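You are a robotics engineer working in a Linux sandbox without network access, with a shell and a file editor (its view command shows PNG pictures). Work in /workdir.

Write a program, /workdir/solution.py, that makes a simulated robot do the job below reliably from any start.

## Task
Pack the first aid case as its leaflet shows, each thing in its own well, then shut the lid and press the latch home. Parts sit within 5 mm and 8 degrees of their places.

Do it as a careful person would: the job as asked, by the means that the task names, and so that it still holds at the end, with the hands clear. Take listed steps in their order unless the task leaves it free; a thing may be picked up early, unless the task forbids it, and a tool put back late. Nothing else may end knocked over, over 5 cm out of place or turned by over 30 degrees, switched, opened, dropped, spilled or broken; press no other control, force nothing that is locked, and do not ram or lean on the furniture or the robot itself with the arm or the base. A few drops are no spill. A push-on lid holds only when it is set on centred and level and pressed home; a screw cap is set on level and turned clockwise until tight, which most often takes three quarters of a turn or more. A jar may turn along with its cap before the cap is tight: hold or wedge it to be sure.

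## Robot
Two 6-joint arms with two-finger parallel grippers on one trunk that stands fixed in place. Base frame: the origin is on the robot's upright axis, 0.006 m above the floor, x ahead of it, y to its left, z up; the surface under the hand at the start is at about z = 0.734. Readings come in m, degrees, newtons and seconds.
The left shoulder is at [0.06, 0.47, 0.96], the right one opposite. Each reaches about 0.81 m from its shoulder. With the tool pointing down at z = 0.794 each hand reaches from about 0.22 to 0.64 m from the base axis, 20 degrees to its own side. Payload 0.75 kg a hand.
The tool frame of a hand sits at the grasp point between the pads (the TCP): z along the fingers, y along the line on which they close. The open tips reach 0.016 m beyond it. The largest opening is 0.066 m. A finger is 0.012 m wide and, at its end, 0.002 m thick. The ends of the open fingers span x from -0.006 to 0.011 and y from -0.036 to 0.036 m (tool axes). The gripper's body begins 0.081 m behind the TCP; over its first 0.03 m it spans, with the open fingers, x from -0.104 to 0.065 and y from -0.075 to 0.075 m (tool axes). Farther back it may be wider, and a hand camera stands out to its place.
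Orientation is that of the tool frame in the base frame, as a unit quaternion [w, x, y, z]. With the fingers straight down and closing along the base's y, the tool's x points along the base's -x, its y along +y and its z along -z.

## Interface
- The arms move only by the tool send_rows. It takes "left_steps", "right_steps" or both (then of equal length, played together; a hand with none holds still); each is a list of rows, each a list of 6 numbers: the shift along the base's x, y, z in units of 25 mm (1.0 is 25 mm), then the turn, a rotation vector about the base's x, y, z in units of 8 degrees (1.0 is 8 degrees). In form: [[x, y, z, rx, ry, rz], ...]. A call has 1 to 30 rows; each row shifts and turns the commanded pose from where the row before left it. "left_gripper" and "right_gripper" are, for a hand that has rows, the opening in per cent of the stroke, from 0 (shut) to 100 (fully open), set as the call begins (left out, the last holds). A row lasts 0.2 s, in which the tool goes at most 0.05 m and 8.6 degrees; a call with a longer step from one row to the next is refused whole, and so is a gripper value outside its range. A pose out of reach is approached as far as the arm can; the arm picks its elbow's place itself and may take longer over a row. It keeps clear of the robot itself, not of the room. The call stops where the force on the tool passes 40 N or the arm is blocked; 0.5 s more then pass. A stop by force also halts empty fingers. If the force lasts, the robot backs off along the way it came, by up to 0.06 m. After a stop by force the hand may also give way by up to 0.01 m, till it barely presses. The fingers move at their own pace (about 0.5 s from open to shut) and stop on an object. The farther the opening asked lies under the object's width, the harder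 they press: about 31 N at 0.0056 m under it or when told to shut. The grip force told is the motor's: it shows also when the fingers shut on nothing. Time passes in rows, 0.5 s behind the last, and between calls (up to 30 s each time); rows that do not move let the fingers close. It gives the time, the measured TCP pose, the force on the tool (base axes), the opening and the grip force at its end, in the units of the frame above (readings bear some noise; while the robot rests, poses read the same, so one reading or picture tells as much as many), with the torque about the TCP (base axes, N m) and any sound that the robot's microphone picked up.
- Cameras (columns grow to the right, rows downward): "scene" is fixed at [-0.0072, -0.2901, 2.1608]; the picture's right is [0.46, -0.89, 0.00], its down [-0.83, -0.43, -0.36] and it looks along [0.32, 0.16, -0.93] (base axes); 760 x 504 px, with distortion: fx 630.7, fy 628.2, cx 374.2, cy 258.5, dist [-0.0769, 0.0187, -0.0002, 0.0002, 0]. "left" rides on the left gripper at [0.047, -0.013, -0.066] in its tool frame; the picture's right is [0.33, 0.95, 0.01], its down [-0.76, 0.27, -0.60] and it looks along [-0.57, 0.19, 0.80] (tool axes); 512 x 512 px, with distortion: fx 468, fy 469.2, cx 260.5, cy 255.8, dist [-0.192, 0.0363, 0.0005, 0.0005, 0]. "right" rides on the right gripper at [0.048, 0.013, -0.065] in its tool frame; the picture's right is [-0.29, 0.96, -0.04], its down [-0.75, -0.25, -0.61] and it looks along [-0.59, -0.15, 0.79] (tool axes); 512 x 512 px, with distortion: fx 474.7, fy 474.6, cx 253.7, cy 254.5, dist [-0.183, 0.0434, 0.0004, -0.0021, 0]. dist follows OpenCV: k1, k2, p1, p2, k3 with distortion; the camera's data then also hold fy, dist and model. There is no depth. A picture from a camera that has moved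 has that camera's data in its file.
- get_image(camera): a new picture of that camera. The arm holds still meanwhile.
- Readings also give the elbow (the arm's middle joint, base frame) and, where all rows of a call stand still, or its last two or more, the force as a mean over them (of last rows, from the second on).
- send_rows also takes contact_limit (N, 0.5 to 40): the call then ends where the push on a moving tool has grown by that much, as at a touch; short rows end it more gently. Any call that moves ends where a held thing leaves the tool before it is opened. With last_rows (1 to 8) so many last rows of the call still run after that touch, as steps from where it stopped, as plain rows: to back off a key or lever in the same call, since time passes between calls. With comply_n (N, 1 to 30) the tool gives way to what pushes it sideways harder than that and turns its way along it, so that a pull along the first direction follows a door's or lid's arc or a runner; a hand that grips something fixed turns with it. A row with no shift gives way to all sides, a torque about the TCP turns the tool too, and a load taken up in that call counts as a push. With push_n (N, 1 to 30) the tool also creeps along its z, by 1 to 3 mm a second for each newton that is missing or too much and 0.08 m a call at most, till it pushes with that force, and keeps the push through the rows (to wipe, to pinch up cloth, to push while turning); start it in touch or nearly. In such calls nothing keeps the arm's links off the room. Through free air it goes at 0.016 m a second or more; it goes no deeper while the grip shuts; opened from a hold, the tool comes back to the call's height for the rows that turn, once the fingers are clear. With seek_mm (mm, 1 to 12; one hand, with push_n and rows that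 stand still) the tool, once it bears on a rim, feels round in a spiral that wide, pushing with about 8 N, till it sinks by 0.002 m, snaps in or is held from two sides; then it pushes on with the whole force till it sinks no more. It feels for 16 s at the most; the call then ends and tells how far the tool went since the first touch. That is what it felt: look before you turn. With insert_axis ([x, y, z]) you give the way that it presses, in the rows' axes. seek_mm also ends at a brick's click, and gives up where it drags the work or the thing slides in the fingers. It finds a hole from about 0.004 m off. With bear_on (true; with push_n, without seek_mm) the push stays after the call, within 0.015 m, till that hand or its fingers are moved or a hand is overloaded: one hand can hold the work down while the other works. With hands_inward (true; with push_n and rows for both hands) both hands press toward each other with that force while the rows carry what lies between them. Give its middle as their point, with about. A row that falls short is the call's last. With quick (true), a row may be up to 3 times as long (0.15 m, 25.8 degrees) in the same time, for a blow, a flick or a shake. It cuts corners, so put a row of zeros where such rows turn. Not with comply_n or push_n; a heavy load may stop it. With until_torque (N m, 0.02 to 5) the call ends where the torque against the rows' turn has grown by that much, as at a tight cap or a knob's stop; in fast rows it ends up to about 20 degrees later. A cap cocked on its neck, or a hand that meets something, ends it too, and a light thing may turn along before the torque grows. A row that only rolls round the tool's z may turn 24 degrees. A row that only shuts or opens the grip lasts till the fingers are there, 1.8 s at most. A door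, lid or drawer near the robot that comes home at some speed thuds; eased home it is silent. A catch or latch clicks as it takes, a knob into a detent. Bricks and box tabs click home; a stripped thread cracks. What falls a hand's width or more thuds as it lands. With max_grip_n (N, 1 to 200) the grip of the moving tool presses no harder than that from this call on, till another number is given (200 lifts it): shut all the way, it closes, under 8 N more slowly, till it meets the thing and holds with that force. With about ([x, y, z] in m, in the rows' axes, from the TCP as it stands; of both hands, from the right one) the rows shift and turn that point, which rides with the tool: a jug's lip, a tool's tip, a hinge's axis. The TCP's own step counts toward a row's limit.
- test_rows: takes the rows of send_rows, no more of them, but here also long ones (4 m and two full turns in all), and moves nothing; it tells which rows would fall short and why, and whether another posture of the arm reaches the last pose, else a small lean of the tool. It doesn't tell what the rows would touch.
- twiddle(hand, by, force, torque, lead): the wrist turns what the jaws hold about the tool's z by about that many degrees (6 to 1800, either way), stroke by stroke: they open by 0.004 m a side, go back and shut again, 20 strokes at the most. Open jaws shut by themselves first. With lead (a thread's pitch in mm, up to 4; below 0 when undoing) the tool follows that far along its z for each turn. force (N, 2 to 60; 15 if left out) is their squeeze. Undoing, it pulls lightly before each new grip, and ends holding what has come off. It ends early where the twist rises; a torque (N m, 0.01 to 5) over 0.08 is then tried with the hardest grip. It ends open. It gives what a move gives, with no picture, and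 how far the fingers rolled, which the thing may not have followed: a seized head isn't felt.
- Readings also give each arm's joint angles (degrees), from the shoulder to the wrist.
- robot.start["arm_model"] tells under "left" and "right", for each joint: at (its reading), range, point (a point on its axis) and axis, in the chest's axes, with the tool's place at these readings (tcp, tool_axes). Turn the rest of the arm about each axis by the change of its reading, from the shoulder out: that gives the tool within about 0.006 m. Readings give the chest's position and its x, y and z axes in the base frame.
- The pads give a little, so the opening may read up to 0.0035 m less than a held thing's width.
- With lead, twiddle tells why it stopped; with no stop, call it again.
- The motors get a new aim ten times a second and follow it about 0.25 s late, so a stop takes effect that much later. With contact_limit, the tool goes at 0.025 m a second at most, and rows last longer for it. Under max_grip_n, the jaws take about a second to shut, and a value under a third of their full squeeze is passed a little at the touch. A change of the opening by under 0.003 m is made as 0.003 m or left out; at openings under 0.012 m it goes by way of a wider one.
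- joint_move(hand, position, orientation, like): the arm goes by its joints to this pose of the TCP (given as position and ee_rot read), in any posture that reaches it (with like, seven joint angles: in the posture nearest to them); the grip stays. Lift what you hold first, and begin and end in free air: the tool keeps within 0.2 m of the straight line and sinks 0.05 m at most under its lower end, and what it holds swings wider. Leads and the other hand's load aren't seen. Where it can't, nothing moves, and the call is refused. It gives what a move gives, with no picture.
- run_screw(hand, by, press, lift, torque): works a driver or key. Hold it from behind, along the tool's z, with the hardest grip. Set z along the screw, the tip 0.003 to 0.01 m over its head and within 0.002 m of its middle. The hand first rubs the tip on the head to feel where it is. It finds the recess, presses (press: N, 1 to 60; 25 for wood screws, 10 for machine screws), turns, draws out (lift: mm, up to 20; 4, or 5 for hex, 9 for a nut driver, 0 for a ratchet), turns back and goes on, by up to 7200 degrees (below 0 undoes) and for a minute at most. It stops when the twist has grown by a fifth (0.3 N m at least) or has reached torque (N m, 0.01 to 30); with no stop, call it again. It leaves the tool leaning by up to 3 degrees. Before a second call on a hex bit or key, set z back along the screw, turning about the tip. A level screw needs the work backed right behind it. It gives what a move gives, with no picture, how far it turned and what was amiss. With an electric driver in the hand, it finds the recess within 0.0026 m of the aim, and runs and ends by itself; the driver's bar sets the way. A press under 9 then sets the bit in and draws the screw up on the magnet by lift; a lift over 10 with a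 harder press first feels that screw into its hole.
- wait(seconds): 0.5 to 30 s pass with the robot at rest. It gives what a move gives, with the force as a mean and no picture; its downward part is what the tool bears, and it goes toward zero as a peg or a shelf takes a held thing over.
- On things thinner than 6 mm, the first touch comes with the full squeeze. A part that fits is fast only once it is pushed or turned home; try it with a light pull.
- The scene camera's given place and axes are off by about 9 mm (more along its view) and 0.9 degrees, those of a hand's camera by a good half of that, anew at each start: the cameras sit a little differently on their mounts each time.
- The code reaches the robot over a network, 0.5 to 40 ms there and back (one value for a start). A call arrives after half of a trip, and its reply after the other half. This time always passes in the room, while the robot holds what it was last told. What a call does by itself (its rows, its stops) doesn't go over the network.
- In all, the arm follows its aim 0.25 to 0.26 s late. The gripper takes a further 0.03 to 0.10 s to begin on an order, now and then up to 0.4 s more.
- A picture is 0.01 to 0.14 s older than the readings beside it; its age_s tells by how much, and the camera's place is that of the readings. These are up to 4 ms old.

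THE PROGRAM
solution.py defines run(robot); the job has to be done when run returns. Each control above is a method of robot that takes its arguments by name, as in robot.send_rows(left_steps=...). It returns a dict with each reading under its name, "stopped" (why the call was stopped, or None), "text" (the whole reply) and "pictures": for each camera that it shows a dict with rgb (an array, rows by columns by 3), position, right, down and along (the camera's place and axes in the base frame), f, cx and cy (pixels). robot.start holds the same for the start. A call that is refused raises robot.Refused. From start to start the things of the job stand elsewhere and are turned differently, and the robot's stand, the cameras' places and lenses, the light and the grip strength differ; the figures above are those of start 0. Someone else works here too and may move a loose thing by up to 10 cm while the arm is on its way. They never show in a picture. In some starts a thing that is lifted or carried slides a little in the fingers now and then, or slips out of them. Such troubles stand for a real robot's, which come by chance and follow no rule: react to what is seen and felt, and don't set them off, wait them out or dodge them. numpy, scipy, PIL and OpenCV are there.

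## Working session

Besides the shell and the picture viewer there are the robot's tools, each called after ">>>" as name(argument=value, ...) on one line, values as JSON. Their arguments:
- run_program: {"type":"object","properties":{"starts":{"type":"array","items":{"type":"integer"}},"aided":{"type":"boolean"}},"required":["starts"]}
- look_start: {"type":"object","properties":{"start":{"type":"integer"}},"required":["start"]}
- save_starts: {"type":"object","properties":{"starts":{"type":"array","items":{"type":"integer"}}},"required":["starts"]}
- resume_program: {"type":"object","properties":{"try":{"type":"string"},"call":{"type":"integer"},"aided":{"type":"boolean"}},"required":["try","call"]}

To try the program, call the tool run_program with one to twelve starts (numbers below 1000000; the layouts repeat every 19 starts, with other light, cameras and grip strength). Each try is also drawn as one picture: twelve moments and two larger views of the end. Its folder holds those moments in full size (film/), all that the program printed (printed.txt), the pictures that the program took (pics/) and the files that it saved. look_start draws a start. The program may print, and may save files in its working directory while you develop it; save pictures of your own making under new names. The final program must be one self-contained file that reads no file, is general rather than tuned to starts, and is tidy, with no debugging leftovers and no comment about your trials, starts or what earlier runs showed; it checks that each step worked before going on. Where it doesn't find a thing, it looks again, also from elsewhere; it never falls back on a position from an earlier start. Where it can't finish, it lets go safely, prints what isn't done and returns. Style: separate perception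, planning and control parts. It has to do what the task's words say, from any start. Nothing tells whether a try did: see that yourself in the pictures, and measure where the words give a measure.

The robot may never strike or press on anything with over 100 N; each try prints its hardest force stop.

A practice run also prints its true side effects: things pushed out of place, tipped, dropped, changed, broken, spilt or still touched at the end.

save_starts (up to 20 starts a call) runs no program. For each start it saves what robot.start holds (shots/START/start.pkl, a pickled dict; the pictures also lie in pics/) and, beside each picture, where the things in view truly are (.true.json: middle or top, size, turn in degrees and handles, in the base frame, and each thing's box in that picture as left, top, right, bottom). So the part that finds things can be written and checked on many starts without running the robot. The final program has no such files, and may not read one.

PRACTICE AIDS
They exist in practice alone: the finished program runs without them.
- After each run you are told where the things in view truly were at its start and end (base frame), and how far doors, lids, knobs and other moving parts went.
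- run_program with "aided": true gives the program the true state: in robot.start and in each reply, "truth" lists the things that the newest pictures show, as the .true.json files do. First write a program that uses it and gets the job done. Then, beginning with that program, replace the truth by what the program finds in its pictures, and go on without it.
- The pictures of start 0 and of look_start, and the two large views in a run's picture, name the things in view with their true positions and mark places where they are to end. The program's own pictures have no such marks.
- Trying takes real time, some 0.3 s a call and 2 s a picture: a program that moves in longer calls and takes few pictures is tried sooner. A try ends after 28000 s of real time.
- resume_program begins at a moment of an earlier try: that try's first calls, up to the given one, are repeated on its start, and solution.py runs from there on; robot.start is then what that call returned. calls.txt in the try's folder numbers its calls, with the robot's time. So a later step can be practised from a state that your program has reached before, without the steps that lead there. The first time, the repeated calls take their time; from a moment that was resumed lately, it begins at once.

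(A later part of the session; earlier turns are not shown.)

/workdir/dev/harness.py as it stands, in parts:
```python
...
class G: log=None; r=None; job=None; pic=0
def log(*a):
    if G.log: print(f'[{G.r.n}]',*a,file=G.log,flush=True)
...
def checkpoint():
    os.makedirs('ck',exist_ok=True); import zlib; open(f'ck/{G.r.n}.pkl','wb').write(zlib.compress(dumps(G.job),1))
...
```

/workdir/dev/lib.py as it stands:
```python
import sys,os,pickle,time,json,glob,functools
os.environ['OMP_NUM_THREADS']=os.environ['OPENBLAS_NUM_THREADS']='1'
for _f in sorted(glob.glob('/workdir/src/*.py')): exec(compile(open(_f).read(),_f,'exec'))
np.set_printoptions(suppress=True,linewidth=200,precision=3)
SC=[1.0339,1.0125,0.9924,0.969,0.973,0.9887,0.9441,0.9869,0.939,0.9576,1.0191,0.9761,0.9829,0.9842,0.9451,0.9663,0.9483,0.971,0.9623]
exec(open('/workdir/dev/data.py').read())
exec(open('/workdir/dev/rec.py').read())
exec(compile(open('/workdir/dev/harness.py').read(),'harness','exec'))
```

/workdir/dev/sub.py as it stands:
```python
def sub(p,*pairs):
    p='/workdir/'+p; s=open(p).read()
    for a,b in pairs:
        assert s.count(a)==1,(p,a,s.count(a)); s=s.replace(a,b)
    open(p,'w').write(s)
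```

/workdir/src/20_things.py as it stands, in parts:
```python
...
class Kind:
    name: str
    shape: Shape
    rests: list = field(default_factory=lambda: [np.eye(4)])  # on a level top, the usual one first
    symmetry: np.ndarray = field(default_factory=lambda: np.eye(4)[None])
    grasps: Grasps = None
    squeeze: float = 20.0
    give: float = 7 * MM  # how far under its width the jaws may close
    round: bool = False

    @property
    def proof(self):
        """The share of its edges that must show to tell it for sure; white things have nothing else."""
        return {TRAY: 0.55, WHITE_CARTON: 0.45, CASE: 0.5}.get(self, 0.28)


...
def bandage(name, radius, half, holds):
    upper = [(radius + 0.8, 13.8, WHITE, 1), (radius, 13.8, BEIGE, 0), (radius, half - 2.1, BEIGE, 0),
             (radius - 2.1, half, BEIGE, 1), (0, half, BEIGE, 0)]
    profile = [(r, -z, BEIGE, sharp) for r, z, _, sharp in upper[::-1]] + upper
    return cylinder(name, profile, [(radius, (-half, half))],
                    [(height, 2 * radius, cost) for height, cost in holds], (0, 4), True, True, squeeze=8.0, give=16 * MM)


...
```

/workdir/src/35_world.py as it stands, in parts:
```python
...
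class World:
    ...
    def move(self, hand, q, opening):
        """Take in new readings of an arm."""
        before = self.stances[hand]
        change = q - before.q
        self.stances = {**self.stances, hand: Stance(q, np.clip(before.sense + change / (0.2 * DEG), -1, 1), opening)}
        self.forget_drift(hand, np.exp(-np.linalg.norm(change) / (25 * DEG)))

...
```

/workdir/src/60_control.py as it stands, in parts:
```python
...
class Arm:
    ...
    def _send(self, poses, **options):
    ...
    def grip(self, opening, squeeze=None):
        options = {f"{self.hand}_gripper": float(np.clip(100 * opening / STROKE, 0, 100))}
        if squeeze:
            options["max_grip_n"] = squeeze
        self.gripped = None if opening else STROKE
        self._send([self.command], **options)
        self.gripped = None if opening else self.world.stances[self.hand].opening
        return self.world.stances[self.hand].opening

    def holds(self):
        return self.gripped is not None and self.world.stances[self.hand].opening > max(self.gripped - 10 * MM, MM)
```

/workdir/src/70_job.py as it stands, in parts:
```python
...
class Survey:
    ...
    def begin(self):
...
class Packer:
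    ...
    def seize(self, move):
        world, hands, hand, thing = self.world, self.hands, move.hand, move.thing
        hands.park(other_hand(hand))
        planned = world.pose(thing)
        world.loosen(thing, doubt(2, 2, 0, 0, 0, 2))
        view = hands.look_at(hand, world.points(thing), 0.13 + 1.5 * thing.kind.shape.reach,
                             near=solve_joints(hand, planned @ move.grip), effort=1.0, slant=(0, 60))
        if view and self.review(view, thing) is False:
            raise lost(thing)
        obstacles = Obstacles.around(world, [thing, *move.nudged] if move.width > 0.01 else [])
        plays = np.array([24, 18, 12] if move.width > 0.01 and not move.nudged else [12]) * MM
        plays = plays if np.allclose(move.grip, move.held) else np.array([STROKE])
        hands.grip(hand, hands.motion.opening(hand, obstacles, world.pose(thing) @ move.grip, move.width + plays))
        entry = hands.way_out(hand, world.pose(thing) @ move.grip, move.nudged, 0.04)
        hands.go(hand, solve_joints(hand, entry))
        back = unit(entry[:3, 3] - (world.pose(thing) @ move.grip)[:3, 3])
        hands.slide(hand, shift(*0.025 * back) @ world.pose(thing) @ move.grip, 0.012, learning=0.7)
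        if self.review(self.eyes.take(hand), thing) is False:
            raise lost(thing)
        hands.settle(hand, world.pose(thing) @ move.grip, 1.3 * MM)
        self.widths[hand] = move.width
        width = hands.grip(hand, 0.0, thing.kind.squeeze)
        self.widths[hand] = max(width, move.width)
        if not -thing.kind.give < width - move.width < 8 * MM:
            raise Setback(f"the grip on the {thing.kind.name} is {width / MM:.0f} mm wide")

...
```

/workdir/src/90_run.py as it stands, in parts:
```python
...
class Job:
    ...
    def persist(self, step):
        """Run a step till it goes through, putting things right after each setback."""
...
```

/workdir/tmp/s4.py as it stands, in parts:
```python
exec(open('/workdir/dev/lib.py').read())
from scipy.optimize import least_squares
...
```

>>> resume_program(try="015_start1", call=244)

```text
start 1: the program ran to its end; ended at 1583 s after 406 calls; force stops 0; side effects: none; picture: runs/016_start1/film.png
truly, at the start (base frame, m): first aid case middle [0.46, -0.057, 0.784], turned -80.0 degrees; white dressing carton middle [0.505, -0.453, 0.754], turned 130.0 degrees; purple lozenge carton middle [0.364, 0.341, 0.761], turned -84.0 degrees; yellow plaster carton middle [0.547, 0.125, 0.775], turned 77.0 degrees; small saline bottle middle [0.421, 0.17, 0.795], turned 67.0 degrees; small antiseptic bottle middle [0.28, 0.094, 0.795], turned 39.0 degrees; red balm pot middle [0.525, -0.284, 0.758], turned 18.0 degrees; long crepe bandage middle [0.46, 0.305, 0.75]; long crepe bandage middle [0.26, 0.269, 0.75]; long crepe bandage middle [0.589, 0.304, 0.75]; lift out tray middle [0.401, -0.305, 0.75], turned -85.0 degrees; short crepe bandage middle [0.357, 0.263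, 0.748]; plaster tape reel middle [0.565, -0.363, 0.749], turned -148.0 degrees; plaster tape reel middle [0.634, -0.154, 0.749], turned -99.0 degrees; case lid middle [0.601, -0.032, 0.907], turned to 110.0 degrees (shut 0.0, open 110.0); green latch middle [0.615, -0.029, 1.007], turned to 70.0 degrees (shut 0.0, open 80.0)
truly, at the end (base frame, m): first aid case middle [0.404, -0.041, 0.784], turned -102.0 degrees; yellow plaster carton middle [0.39, -0.098, 0.78], turned 78.0 degrees; small saline bottle middle [0.417, -0.151, 0.8], turned 109.0 degrees; small antiseptic bottle middle [0.339, -0.135, 0.8], turned -139.0 degrees; long crepe bandage middle [0.451, -0.068, 0.79]; long crepe bandage middle [0.396, -0.059, 0.79]; long crepe bandage middle [0.348, -0.046, 0.79]; lift out tray middle [0.416, 0.027, 0.815], turned -102.0 degrees; short crepe bandage middle [0.357, 0.262, 0.748]; plaster tape reel middle [0.565, -0.363, 0.749], turned -148.0 degrees; plaster tape reel middle [0.634, -0.154, 0.749], turned -99.0 degrees; green latch middle [0.558, -0.075, 1.007], turned to 70.0 degrees (shut 0.0, open 80.0); case lid middle [0.544, -0.072, 0.907], turned to 110.0 degrees (shut 0.0, open 110.0); green case handle middle [0.549, -0.075, 0.878], turned to 0.1 degrees (shut 0.0, open 90.0); first aid case leaflet middle [0.769, -0.384, 0.867], turned -98.0 degrees
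truly, parts that move: case lid turns from 0 (shut) to 110 (open) degrees: 110 at the start, 110 to 110 on the way, 110 at the end; green latch turns from 0 (shut) to 80 (open) degrees: 70 at the start, 70 to 70 on the way, 70 at the end; green case handle turns from 0 (shut) to 90 (open) degrees: 0 at the start, 0 to 0.1 on the way, 0.1 at the end
Trying again: the long crepe bandage is not where it should be.
Trying again: the grip on the short crepe bandage is 7 mm wide.
Trying again: the short crepe bandage is not where it should be.
Trying again: not found: short crepe bandage.
StopIteration()
650 101
```

```bash
cd /workdir; grep -E "MOVE|DONE|lower|release|witness shift|load shift|grip . 0.0|suppose" runs/016_start1/log.txt | cut -c1-150
```

```text
[244] MOVE long l seat c4 grip (-8.1 -0.0 -45.7 | -0.0 37.5 0.0) cpu 2
[254]  grip l 0.0 -> 18.9 5.6 
[256]  load shift (-0.0 0.0 0.0 | 0.0 0.0 0.0)
[259]  load shift (-0.0 -0.0 0.0 | 0.0 0.0 -0.0)
[263]  load shift (0.0 0.0 0.0 | -0.0 -0.0 0.0)
[265]  witness shift 1.1 -0.3 0.3 | 0.7 0.7 -0.7
[270]  move l lower by 0.6 -0.6 -18.4 miss 0.5 -0.1 -0.3 | 0.4 0.0 -0.0 F [-1.  2.  4.] w 0.0158  
[271] PIC l lower inspect_load
[271]  load shift (-0.8 0.6 -0.2 | 0.2 0.5 0.4)
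[272]  move l lower by 0.5 0.0 -27.3 miss 0.8 0.3 1.5 | -0.3 -0.2 0.1 F [ 2. -5.  6.] w 0.0158  
[272]  release at -0.3 0.9 3.6 0.3 tilt 36.7
[278]    suppose 1 0.36 -0.3 0.3 -0.0 1.8
[278]    suppose 1 0.35 -0.3 0.4 0.4 2.1
[278] DONE long l seat c4 [-0.3 0.3 -0.0 / 1.8] ''
[278] MOVE long l seat c4 grip (-10.0 0.0 -42.2 | 0.0 60.0 -0.0) cpu 8
[287]  grip l 0.0 -> 18.6 5.4 
[289]  load shift (-1.1 0.7 -0.8 | 1.9 5.2 3.5)
[292]  load shift (-0.0 0.0 0.0 | -0.0 -0.0 0.0)
[295]  load shift (0.0 -0.0 -0.0 | 0.0 -0.0 -0.0)
[297]  witness shift 3.3 -2.3 -2.4 | -3.6 -2.7 -0.5
[299]  move l lower by 0.1 0.5 -20.4 miss 0.2 -0.1 0.7 | 0.1 -0.2 -0.1 F [ 2. -4.  4.] w 0.0158  
[300] PIC l lower inspect_load
[300]  load shift (-0.0 -0.0 0.0 | -0.0 0.0 -0.0)
[301]  move l lower by -0.3 -0.3 -28.6 miss -0.0 -1.3 -0.7 | -0.1 -0.1 -0.2 F [-2.  6.  4.] w 0.0158  
[301]  release at 1.4 0.3 1.4 0.1 tilt 58.3
[307]    suppose 1 0.22 -0.4 0.4 -0.2 1.6
[307]    suppose 1 0.25 -6.0 -3.9 -2.9 2.3
[309]    suppose 2 0.15 -0.4 0.3 -1.0 1.7
[309]    suppose 2 0.17 -5.0 -2.1 -2.5 1.8
[311]    suppose 3 0.19 -0.4 0.4 -1.2 1.6
[311]    suppose 3 0.18 -5.9 -4.0 -5.3 3.8
[311] DONE long l seat c4 [-0.0 -0.0 0.0 / 0.0] Setback('the long crepe bandage is not where it should be')
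[333] MOVE long l seat c2 grip (-7.1 -1.3 -46.8 | -2.6 29.9 9.8) cpu 40
[343]  grip l 0.0 -> 19.8 5.8 
[345]  load shift (-0.1 2.0 0.4 | 2.9 -1.0 2.4)
[347]  load shift (0.8 -0.1 -0.8 | 0.8 -1.3 0.4)
[349]  load shift (0.1 0.1 -0.1 | -0.2 0.1 -0.1)
[352]  load shift (-0.7 0.2 0.6 | -0.2 -0.2 -0.1)
[354]  witness shift 0.0 0.0 -0.1 | -0.0 0.0 -0.0
[359]  move l lower by -0.1 1.1 -19.4 miss 0.2 0.3 2.5 | -0.5 -0.0 -0.0 F [ 2. -3.  5.] w 0.0198  
[360] PIC l lower inspect_load
[360]  load shift (0.2 -0.2 -0.3 | 1.1 0.3 0.6)
[361]  move l lower by -0.4 -0.6 -30.8 miss 1.5 0.9 1.4 | 0.2 -0.2 0.0 F [-9. 11.  3.] w 0.0198  
[361]  release at -1.4 1.4 3.4 0.3 tilt 32.7
[367]    suppose 1 0.37 1.0 -1.1 -0.4 1.7
[367]    suppose 1 0.37 1.3 -1.4 -2.0 1.8
[367] DONE long l seat c2 [1.0 -1.1 -0.4 / 1.7] ''
[367] MOVE long l seat c6 grip (-10.3 0.0 -40.8 | 0.0 67.5 -0.0) cpu 45
[376]  grip l 0.0 -> 18.6 5.2 
[378]  load shift (-0.5 0.4 -1.2 | 1.3 4.2 3.6)
[381]  load shift (-0.2 -0.2 -0.2 | 0.4 -4.2 -0.1)
[383]  load shift (-0.4 -0.3 0.3 | 0.3 -0.8 -0.2)
[386]  load shift (1.0 -0.0 0.2 | 0.1 -1.0 -0.2)
[388]  witness shift 3.6 1.4 -1.5 | 1.1 -3.5 1.2
[391]  move l lower by -0.1 0.6 -26.9 miss 0.0 -0.6 1.4 | -0.4 -0.2 -0.1 F [-2.  5.  5.] w 0.0158  
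[392] PIC l lower inspect_load
[392]  load shift (0.0 -0.0 0.4 | -0.1 -0.5 -0.1)
[392]  release at 0.6 0.4 25.4 0.3 tilt 67.0
[398]    suppose 1 0.25 -0.4 -0.1 0.1 0.6
[398]    suppose 1 0.28 3.5 5.7 -13.6 4.6
[400]    suppose 2 0.26 -0.1 0.3 -0.9 0.8
[400]    suppose 2 0.17 3.8 6.1 -14.4 4.6
[403]    suppose 3 0.29 0.1 0.6 -1.4 0.8
[403]    suppose 3 0.16 2.9 4.3 -10.2 4.7
[403] DONE long l seat c6 [-0.4 1.2 1.0 / 1.3] ''
[403] MOVE sali l seat c1 grip (-4.6 3.9 52.9 | 144.5 -52.6 59.8) cpu 55
[411]  grip l 0.0 -> 28.5 17.6 
[413]  load shift (-0.6 0.2 0.8 | 0.1 0.3 0.1)
[415]  load shift (0.2 -0.1 -0.2 | -0.2 -0.3 -0.3)
[419]  load shift (-0.2 0.1 0.1 | 0.1 0.0 0.1)
[419]  witness shift 0.0 0.0 0.0 | 0.0 0.0 0.0
[424]  move l lower by -1.0 0.5 -21.2 miss -0.1 -0.1 3.1 | -0.1 0.1 -0.3 F [ 3. -4.  4.] w 0.027  
[425] PIC l lower inspect_load
[425]  load shift (-0.1 0.1 0.1 | -0.0 0.1 -0.0)
[426]  move l lower by 0.2 0.1 -26.7 miss -0.6 -0.1 2.7 | 0.1 0.2 -0.3 F [ 2. -1.  2.] w 0.027  
[426]  release at 0.1 -0.8 3.7 0.2 tilt 45.0
[431]    suppose 1 0.52 -0.0 -0.6 -0.1 0.3
[431]    suppose 1 0.52 -0.0 -0.7 -0.0 0.3
[431] DONE sali l seat c1 [0.0 -0.7 -0.1 / 0.4] ''
[431] MOVE anti r seat c1 grip (0.0 -4.6 55.0 | -114.9 -114.9 -22.9) cpu 59
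[441]  grip r 0.0 -> 30.7 17.9 
[443]  load shift (0.3 0.1 2.7 | -0.2 -0.2 -0.0)
[446]  load shift (0.6 -0.1 -0.7 | 0.3 -0.2 0.1)
[450]  load shift (-0.7 -0.1 0.8 | 0.2 -0.9 0.1)
[450]  witness shift 0.0 0.0 0.0 | 0.0 0.0 0.0
[451]  move r lower by -0.6 -0.1 -19.7 miss 0.7 0.4 0.1 | 0.2 0.1 0.1 F [1. 0. 4.] w 0.027  
[452] PIC r lower inspect_load
[452]  load shift (0.4 -0.1 -0.4 | 0.5 0.7 0.2)
[453]  move r lower by -0.7 -0.2 -24.7 miss 0.4 0.3 -0.0 | 0.2 0.4 0.0 F [-0. -0.  3.] w 0.027  
[453]  release at -0.5 -0.1 1.0 0.4 tilt 22.1
[458]    suppose 1 0.54 0.6 -0.9 -0.2 0.4
[458]    suppose 1 0.55 0.7 -1.0 -0.4 0.4
[458] DONE anti r seat c1 [0.7 -1.1 -0.2 / 0.4] ''
[458] MOVE tray r seat c1 grip (4.0 -0.0 24.3 | 0.0 -165.0 0.0) cpu 63
[466]  grip r 0.0 -> 1.9 33.0 
[468]  load shift (0.2 0.0 -0.2 | 0.5 -0.8 0.5)
[471]  load shift (-0.0 0.0 0.1 | -0.1 0.7 -0.1)
[474]  load shift (-0.0 0.0 0.0 | -0.1 0.1 -0.0)
[476]  witness shift 0.2 -0.2 -0.5 | 0.2 -0.0 0.1
[478]  move r lower by -0.5 -0.2 -19.1 miss -0.2 -1.2 -0.8 | -0.3 -0.0 0.3 F [ 0. -1.  5.] w 0.0019  
[479] PIC r lower inspect_load
[479]  load shift (0.1 0.0 -0.0 | 0.1 -0.2 0.0)
[480]  move r lower by 0.2 1.2 -16.9 miss -0.3 -0.0 0.8 | 0.1 0.0 0.1 F [ 4.  5. 10.] w 0.0019  
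[480]  release at 0.0 -0.4 0.8 0.2 tilt 14.9
[486]    suppose 1 0.73 0.5 -0.7 0.3 0.2
[486]    suppose 1 0.73 0.6 -0.7 0.5 0.2
[486] DONE tray r seat c1 [0.5 -0.7 0.4 / 0.2] ''
[486] MOVE short l seat c9 grip (-9.7 -0.0 -3.8 | 118.7 -0.0 135.3) cpu 67
[495]  grip l 0.0 -> 7.4 12.1 
[495] DONE short l seat c9 [-256.3 -109.2 -67.4 / 11.5] Setback('the grip on the short crepe bandage is 7 mm wide')
[497] MOVE short l seat c9 grip (-9.7 0.0 -3.8 | 118.7 -0.0 135.3) cpu 68
[500] DONE short l seat c9 [-256.3 -109.2 -67.4 / 11.5] Setback('the short crepe bandage is not where it should be')
```

```bash
cd /workdir; python3 dev/show.py -s450 016_start1 256 263 265:long 297:long 307:long 309:long 398:long 493 500; sed -n '/^\[486\] MOVE/,$p' runs/016_start1/log.txt | head -32 | cut -c1-150; grep -E "^\[(25[4-9]|26[0-5])\]" runs/016_start1/log.txt | cut -c1-150
```

```text
[486] MOVE short l seat c9 grip (-9.7 -0.0 -3.8 | 118.7 -0.0 135.3) cpu 67
[489] PIC l pick seize
[489]    short sc 0.55 col 1.00 sh 1.00 n 159 sur 1.8
[490]  grip l 52.0 -> 51.8 0.1 
[491]  move l seize by -0.3 -9.1 -40.6 miss 0.4 -0.7 3.2 | 0.1 0.0 -0.1 F [10. -8. -4.] w 0.0518  
[492]  move l seize by -0.4 0.7 -18.2 miss 0.3 -0.1 1.9 | -0.2 -0.1 -0.1 F [ 2. -3.  5.] w 0.0518  
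[493] PIC l pick seize
[493]    short sc 0.58 col 0.97 sh 1.00 n 152 sur 0.6
[494]  move l settle by -0.4 -0.0 -26.8 miss -0.5 0.6 0.4 | 0.3 0.1 0.1 F [-8.  5.  5.] w 0.0518  
[495]  grip l 0.0 -> 7.4 12.1 
[495] DONE short l seat c9 [-256.3 -109.2 -67.4 / 11.5] Setback('the grip on the short crepe bandage is 7 mm wide')
[496]  grip l 44.0 -> 44.3 0.1 
[497]  move l withdraw by 0.0 -0.0 40.0 miss -0.4 0.3 0.3 | 0.1 0.1 0.2 F [-1.  2. -8.] w 0.0443  
[497] MOVE short l seat c9 grip (-9.7 0.0 -3.8 | 118.7 -0.0 135.3) cpu 68
[498]  grip l 66.0 -> 66.0 0.1 
[500] PIC l pick seize
[500]    short sc 0.24 col 0.80 sh 1.00 n 159 sur 1.5
[500] DONE short l seat c9 [-256.3 -109.2 -67.4 / 11.5] Setback('the short crepe bandage is not where it should be')
[502] PIC l find_again sweep
[504] PIC l find_again sweep
[506] PIC l find_again sweep
[508] PIC l find_again make_sure
[508]    short sc 0.23 col 0.80 sh 1.00 n 160 sur 1.0
[510] PIC l find_again make_sure
[510]    short sc 0.25 col 0.79 sh 1.00 n 159 sur 1.2
[513] PIC r find_again sweep
[516] PIC r find_again sweep
[519] PIC l find_again sweep
[523] PIC r search sweep
[527] PIC l search sweep
[530] PIC r search sweep
[534] PIC l search sweep
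[254]  grip l 0.0 -> 18.9 5.6 
[255]  move l withdraw by -0.0 -0.0 30.0 miss 1.1 0.3 -0.3 | 0.2 -0.2 0.1 F [ 10.   1. -10.] w 0.0161  
[256] PIC l place inspect_load
[256]  load shift (-0.0 0.0 0.0 | 0.0 0.0 0.0)
[258]  move l place by -22.7 -424.6 157.0 miss 0.5 0.9 -2.1 | 0.2 -0.1 -0.0 F [-7. 12.  0.] w 0.0158  
[259] PIC l place inspect_load
[259]    case sc 0.77 col 0.93 sh 0.12 n 288 sur 1.0
[259]    long sc 0.26 col 0.99 sh 0.55 n 56 sur 1.6
[259]    case sc 0.77 col 0.93 sh 0.12 n 288 sur 0.9
[259]    long sc 0.20 col 0.96 sh 0.44 n 59 sur 3.5
[259]  load shift (-0.0 -0.0 0.0 | 0.0 0.0 -0.0)
[260]  move l place by -0.1 4.1 -11.2 miss 0.5 -0.6 0.2 | -0.1 0.1 0.3 F [ 12. -22.   0.] w 0.0158  
[261]  move l place by -0.6 7.0 -28.2 miss -0.7 0.1 0.6 | 0.0 -0.2 0.1 F [ 2. -4.  5.] w 0.0158  
[262]  move l place by 0.7 0.9 -17.4 miss 0.3 0.8 1.3 | 0.0 -0.1 0.1 F [ 2. -3.  5.] w 0.0158  
[263] PIC l place inspect_load
[263]    case sc 0.79 col 0.93 sh 0.11 n 354 sur 1.1
[263]    case sc 0.79 col 0.93 sh 0.11 n 354 sur 0.6
[263]    long sc 0.26 col 0.71 sh 0.74 n 83 sur 2.3
[263]  load shift (0.0 0.0 0.0 | -0.0 -0.0 0.0)
[265] PIC r place witness
[265]    case sc 0.78 col 0.98 sh 0.45 n 489 sur 1.5
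[265]    long sc 0.16 col 0.66 sh 0.33 n 58 sur 3.3
[265]    long sc 0.51 col 0.67 sh 0.90 n 159 sur 1.7
[265]  witness shift 1.1 -0.3 0.3 | 0.7 0.7 -0.7
```

View /workdir/tmp/show.png

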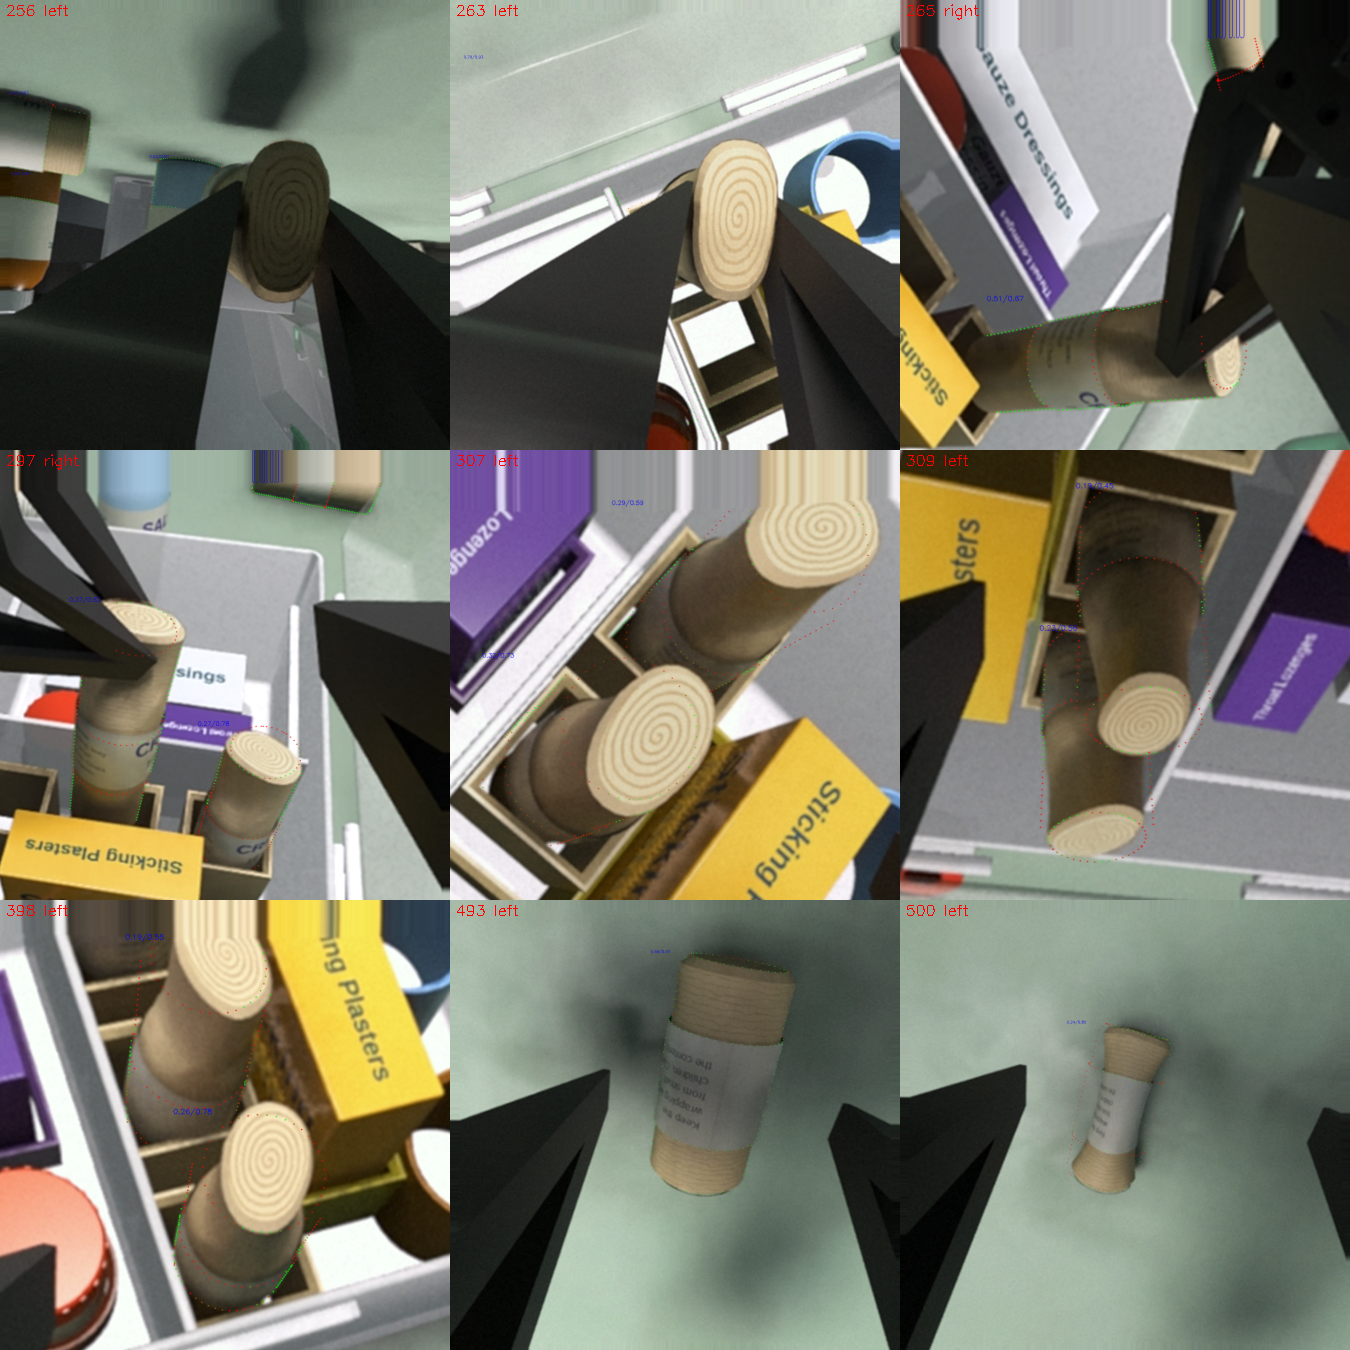

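```bash
cd /workdir; python3 - <<'E'
exec(open('dev/sub.py').read())
sub('src/20_things.py',("""    give: float = 7 * MM  # how far under its width the jaws may close
""","""    give: float = STROKE  # how far under its width the jaws may close
"""),("give=16 * MM","give=5 * MM"))
sub('src/60_control.py',("""        self.gripped = None if opening else STROKE
        self._send([self.command], **options)
        self.gripped = None if opening else self.world.stances[self.hand].opening
""","""        self.gripped = STROKE if squeeze else None
        self._send([self.command], **options)
        self.gripped = self.world.stances[self.hand].opening if squeeze else None
"""),("""        return self.gripped is not None and self.world.stances[self.hand].opening > max(self.gripped - 10 * MM, MM)
""","""        pressing = self.gripped is not None and self.reply[f"{self.hand}_gripper_force"] > 0.5
        return pressing and self.world.stances[self.hand].opening > max(self.gripped - 10 * MM, MM)
"""))
sub('src/70_job.py',("width = hands.grip(hand, 0.0, thing.kind.squeeze)","width = hands.grip(hand, move.width - thing.kind.give, thing.kind.squeeze)"),
("if not -thing.kind.give < width - move.width < 8 * MM:","if abs(width - move.width) > 8 * MM or not hands.arms[hand].holds():"),
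("""f"the grip on the {thing.kind.name} is {width / MM:.0f} mm wide\"""","""f"the grip on the {thing.kind.name} failed\""""))
E
cat > solution.py <<'E'
exec(open('/workdir/dev/lib.py').read())
PATIENCE=2
def run(robot):
    job=begin(robot,('015_start1',244)); w=job.world
    try: job.persist(job.pack)
    except Exception as e: print(repr(e)[:100]); log(traceback.format_exc())
    checkpoint(); print(G.r.n,round(time.process_time()))
E
```

```text
(no output)
```

>>> resume_program(try="015_start1", call=244)

```text
start 1: the program ran to its end; ended at 1195 s after 214 calls; force stops 0; side effects: none; picture: runs/017_start1/film.png
truly, at the start (base frame, m): first aid case middle [0.46, -0.057, 0.784], turned -80.0 degrees; white dressing carton middle [0.505, -0.453, 0.754], turned 130.0 degrees; purple lozenge carton middle [0.364, 0.341, 0.761], turned -84.0 degrees; yellow plaster carton middle [0.547, 0.125, 0.775], turned 77.0 degrees; small saline bottle middle [0.421, 0.17, 0.795], turned 67.0 degrees; small antiseptic bottle middle [0.28, 0.094, 0.795], turned 39.0 degrees; red balm pot middle [0.525, -0.284, 0.758], turned 18.0 degrees; long crepe bandage middle [0.46, 0.305, 0.75]; long crepe bandage middle [0.26, 0.269, 0.75]; long crepe bandage middle [0.589, 0.304, 0.75]; lift out tray middle [0.401, -0.305, 0.75], turned -85.0 degrees; short crepe bandage middle [0.357, 0.263, 0.748]; plaster tape reel middle [0.565, -0.363, 0.749], turned -148.0 degrees; plaster tape reel middle [0.634, -0.154, 0.749], turned -99.0 degrees; case lid middle [0.601, -0.032, 0.907], turned to 110.0 degrees (shut 0.0, open 110.0); green latch middle [0.615, -0.029, 1.007], turned to 70.0 degrees (shut 0.0, open 80.0)
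truly, at the end (base frame, m): first aid case middle [0.404, -0.041, 0.784], turned -102.0 degrees; white dressing carton middle [0.423, 0.049, 0.759], turned -103.0 degrees; purple lozenge carton middle [0.442, -0.011, 0.766], turned 77.0 degrees; yellow plaster carton middle [0.39, -0.098, 0.78], turned 78.0 degrees; small saline bottle middle [0.421, 0.17, 0.795], turned 67.0 degrees; small antiseptic bottle middle [0.28, 0.094, 0.795], turned 39.0 degrees; red balm pot middle [0.375, 0.003, 0.764], turned -29.0 degrees; long crepe bandage middle [0.45, -0.068, 0.79]; long crepe bandage middle [0.398, -0.054, 0.79]; long crepe bandage middle [0.589, 0.304, 0.75]; lift out tray middle [0.401, -0.305, 0.75], turned -85.0 degrees; short crepe bandage middle [0.357, 0.263, 0.748]; plaster tape reel middle [0.565, -0.363, 0.749], turned -148.0 degrees; plaster tape reel middle [0.634, -0.154, 0.749], turned -99.0 degrees; green latch middle [0.558, -0.075, 1.007], turned to 70.0 degrees (shut 0.0, open 80.0); case lid middle [0.544, -0.072, 0.907], turned to 110.0 degrees (shut 0.0, open 110.0)
truly, parts that move: case lid turns from 0 (shut) to 110 (open) degrees: 110 at the start, 110 to 110 on the way, 110 at the end; green latch turns from 0 (shut) to 80 (open) degrees: 70 at the start, 70 to 70 on the way, 70 at the end; green case handle turns from 0 (shut) to 90 (open) degrees: 0 at the start, 0 to 0 on the way, 0 at the end
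Trying again: the long crepe bandage is not where it should be.
Trying again: not found: long crepe bandage.
StopIteration()
458 48
```

```bash
cd /workdir; grep -vE "find_again|search| case sc|seize|settle" runs/017_start1/log.txt | head -90 | cut -c1-130
```

```text
[244] MOVE long l seat c4 grip (-8.1 -0.0 -45.7 | -0.0 37.5 0.0) cpu 2
[247]    long sc 0.46 col 1.00 sh 1.00 n 203 sur 0.6
[248]  grip l 54.0 -> 53.9 0.0 
[251]    long sc 0.65 col 0.98 sh 1.00 n 150 sur 3.2
[255]  grip l 25.0 -> 25.1 2.2 
[256]  move l withdraw by 0.0 0.0 30.0 miss -0.1 0.1 -1.4 | 0.1 0.2 -0.1 F [11.  0. -8.] w 0.0248  
[257] PIC l place inspect_load
[257]    long sc 0.31 col 0.91 sh 0.78 n 50 sur 2.1
[257]  load shift (-2.4 -0.5 1.9 | 0.8 -0.8 0.5)
[259]  move l place by -26.6 -423.4 152.8 miss 0.7 1.2 -2.1 | 0.0 0.2 0.4 F [-10.  20.  -1.] w 0.0248  
[260] PIC l place inspect_load
[260]    long sc 0.53 col 1.00 sh 0.91 n 60 sur 2.8
[260]  load shift (-0.1 0.5 0.6 | -1.3 1.6 -1.0)
[261]  move l place by -0.0 0.0 3.6 miss 0.8 -0.1 -0.8 | -0.2 0.1 0.1 F [ 12. -24.   1.] w 0.0248  
[262] PIC l place inspect_load
[262]    long sc 0.51 col 1.00 sh 0.92 n 59 sur 1.1
[262]  load shift (-0.3 0.2 0.4 | -0.2 -0.2 -0.1)
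[263]  move l place by 6.4 6.9 -33.0 miss 0.5 0.1 1.1 | -0.2 0.4 -0.0 F [ 2. -5.  5.] w 0.0248  
[264]  move l place by 0.1 0.6 -15.2 miss 0.1 0.2 -0.7 | 0.1 -0.2 -0.1 F [ 3. -3.  4.] w 0.0248  
[265] PIC l place inspect_load
[265]    long sc 0.60 col 1.00 sh 0.91 n 50 sur 0.4
[265]  load shift (0.1 0.0 -0.1 | 0.1 0.3 0.1)
[268] PIC r place witness
[268]    long sc 0.42 col 0.80 sh 0.84 n 154 sur 3.6
[268]  witness shift 0.2 -0.2 1.2 | -0.8 -0.4 0.0
[270]  move l lower by 0.0 0.1 -20.3 miss -0.2 -0.4 1.4 | 0.1 -0.1 0.1 F [ 3. -3.  5.] w 0.0248  
[271] PIC l lower inspect_load
[271]    long sc 0.60 col 1.00 sh 0.91 n 57 sur 1.2
[271]  load shift (-0.4 0.1 0.4 | 0.1 -0.4 0.1)
[272]  move l lower by 0.4 0.4 -28.4 miss -0.0 0.3 0.0 | 0.0 0.0 -0.1 F [ 2. -5.  5.] w 0.0248  
[272]  release at -0.3 -0.2 2.0 0.0 tilt 36.9
[273]  grip l 46.0 -> 45.9 0.1 
[276]  move l withdraw by -6.2 -0.0 29.3 miss -0.8 0.1 -0.8 | 0.0 0.0 0.2 F [-0.  1. -7.] w 0.0459  
[277]  grip l 66.0 -> 65.7 0.1 
[279] PIC l carry_out verify_seat
[279]    suppose 1 0.38 0.2 1.6 -0.9 0.3
[279]    suppose 1 0.40 0.5 2.3 -3.6 0.8
[279]    long sc 0.38 col 0.80 sh 0.98 n 156 sur 2.2
[279] DONE long l seat c4 [0.2 1.6 -0.9 / 0.3] ''
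[279] MOVE long l seat c4 grip (-5.3 0.0 -41.2 | -68.9 -0.0 -166.3) cpu 8
[282]    long sc 0.47 col 0.99 sh 1.00 n 182 sur 0.5
[283]  grip l 54.0 -> 53.9 0.1 
[286]    long sc 0.57 col 1.00 sh 0.89 n 174 sur 2.2
[289]  grip l 25.0 -> 25.1 2.6 
[290]  move l withdraw by 0.0 0.0 40.0 miss 1.4 -0.1 -0.4 | 0.2 -0.5 0.1 F [  8.   0. -12.] w 0.0248  
[291] PIC l place inspect_load
[291]    long sc 0.51 col 0.98 sh 0.71 n 118 sur 2.4
[291]  load shift (1.1 -0.2 1.1 | -0.9 -6.9 1.0)
[293]  move l place by 115.9 -358.9 137.2 miss -1.0 1.5 -0.4 | 0.5 0.2 -0.1 F [-11.  14.  -0.] w 0.0248  
[294] PIC l place inspect_load
[294]    long sc 0.36 col 0.96 sh 0.65 n 124 sur 3.0
[294]  load shift (-0.7 0.5 0.5 | -0.5 1.7 0.2)
[295]  move l place by 10.4 -0.3 -33.7 miss -0.3 -0.3 2.0 | -0.3 -0.2 0.1 F [ 3. -3.  5.] w 0.0248  
[296]  move l place by 1.3 0.2 -16.4 miss 0.5 0.0 -0.4 | -0.1 0.0 0.1 F [ 1. -1.  5.] w 0.0248  
[297] PIC l place inspect_load
[297]    reel sc 0.06 col 0.94 sh 0.54 n 44 sur 0.4
[297]    long sc 0.30 col 0.95 sh 0.66 n 127 sur 1.6
[297]  load shift (-0.6 0.2 0.5 | 0.2 0.1 -0.3)
[299] PIC r place witness
[299]    long sc 0.25 col 0.50 sh 1.00 n 180 sur 1.7
[299]  witness shift -0.1 0.1 -0.0 | -0.0 -0.0 -0.0
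[302]  move l lower by -0.1 -0.2 -19.2 miss -0.5 -0.6 2.5 | -0.0 0.1 -0.1 F [ 1. -3.  5.] w 0.0248  
[303] PIC l lower inspect_load
[303]    long sc 0.34 col 0.96 sh 0.69 n 129 sur 1.7
[303]  load shift (-0.2 0.2 -0.1 | -0.4 -1.0 0.3)
[304]  move l lower by 0.2 0.5 -30.5 miss -0.9 0.1 -0.1 | -0.1 0.1 -0.2 F [-10.  13.   3.] w 0.0248  
[304]  release at 0.3 -1.0 1.9 0.2 tilt 39.2
[305]  grip l 46.0 -> 45.9 0.0 
[307]  move l withdraw by -6.2 -0.0 29.3 miss -0.3 0.1 0.6 | 0.0 0.1 -0.3 F [ 11. -12.  -5.] w 0.0459  
[308]  grip l 66.0 -> 65.7 0.1 
[311] PIC l carry_out verify_seat
[311]    suppose 1 0.29 -1.1 0.3 -0.2 0.6
[311]    suppose 1 0.39 -2.0 -0.0 -3.4 3.6
[313] PIC l carry_out verify_seat
[313]    reel sc 0.24 col 0.89 sh 0.26 n 37 sur 1.1
[313]    suppose 2 0.17 -1.1 0.3 -0.5 0.6
[313]    suppose 2 0.25 -2.4 -0.1 -1.8 3.7
[315] PIC l carry_out verify_seat
[315]    suppose 3 0.13 -0.2 0.8 -0.7 2.2
[315]    suppose 3 0.25 -2.5 -0.3 -1.7 3.8
[315] DONE long l seat c4 [-0.0 0.0 0.0 / 0.0] Setback('the long crepe bandage is not where it should be')
[458] Traceback (most recent call last):
  File "solution.py", line 5, in run
    try: job.persist(job.pack)
         ~~~~~~~~~~~^^^^^^^^^^
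  File "/workdir/src/90_run.py", line 28, in persist
    return step()
  File "/workdir/src/90_run.py", line 37, in pack
    for move in self.next_moves():
                ~~~~~~~~~~~~~~~^^
```

```bash
cd /workdir; python3 dev/show.py -s480 017_start1 279:long 297 299:long 311:long 313:long 315:long
```

```text
(no output)
```

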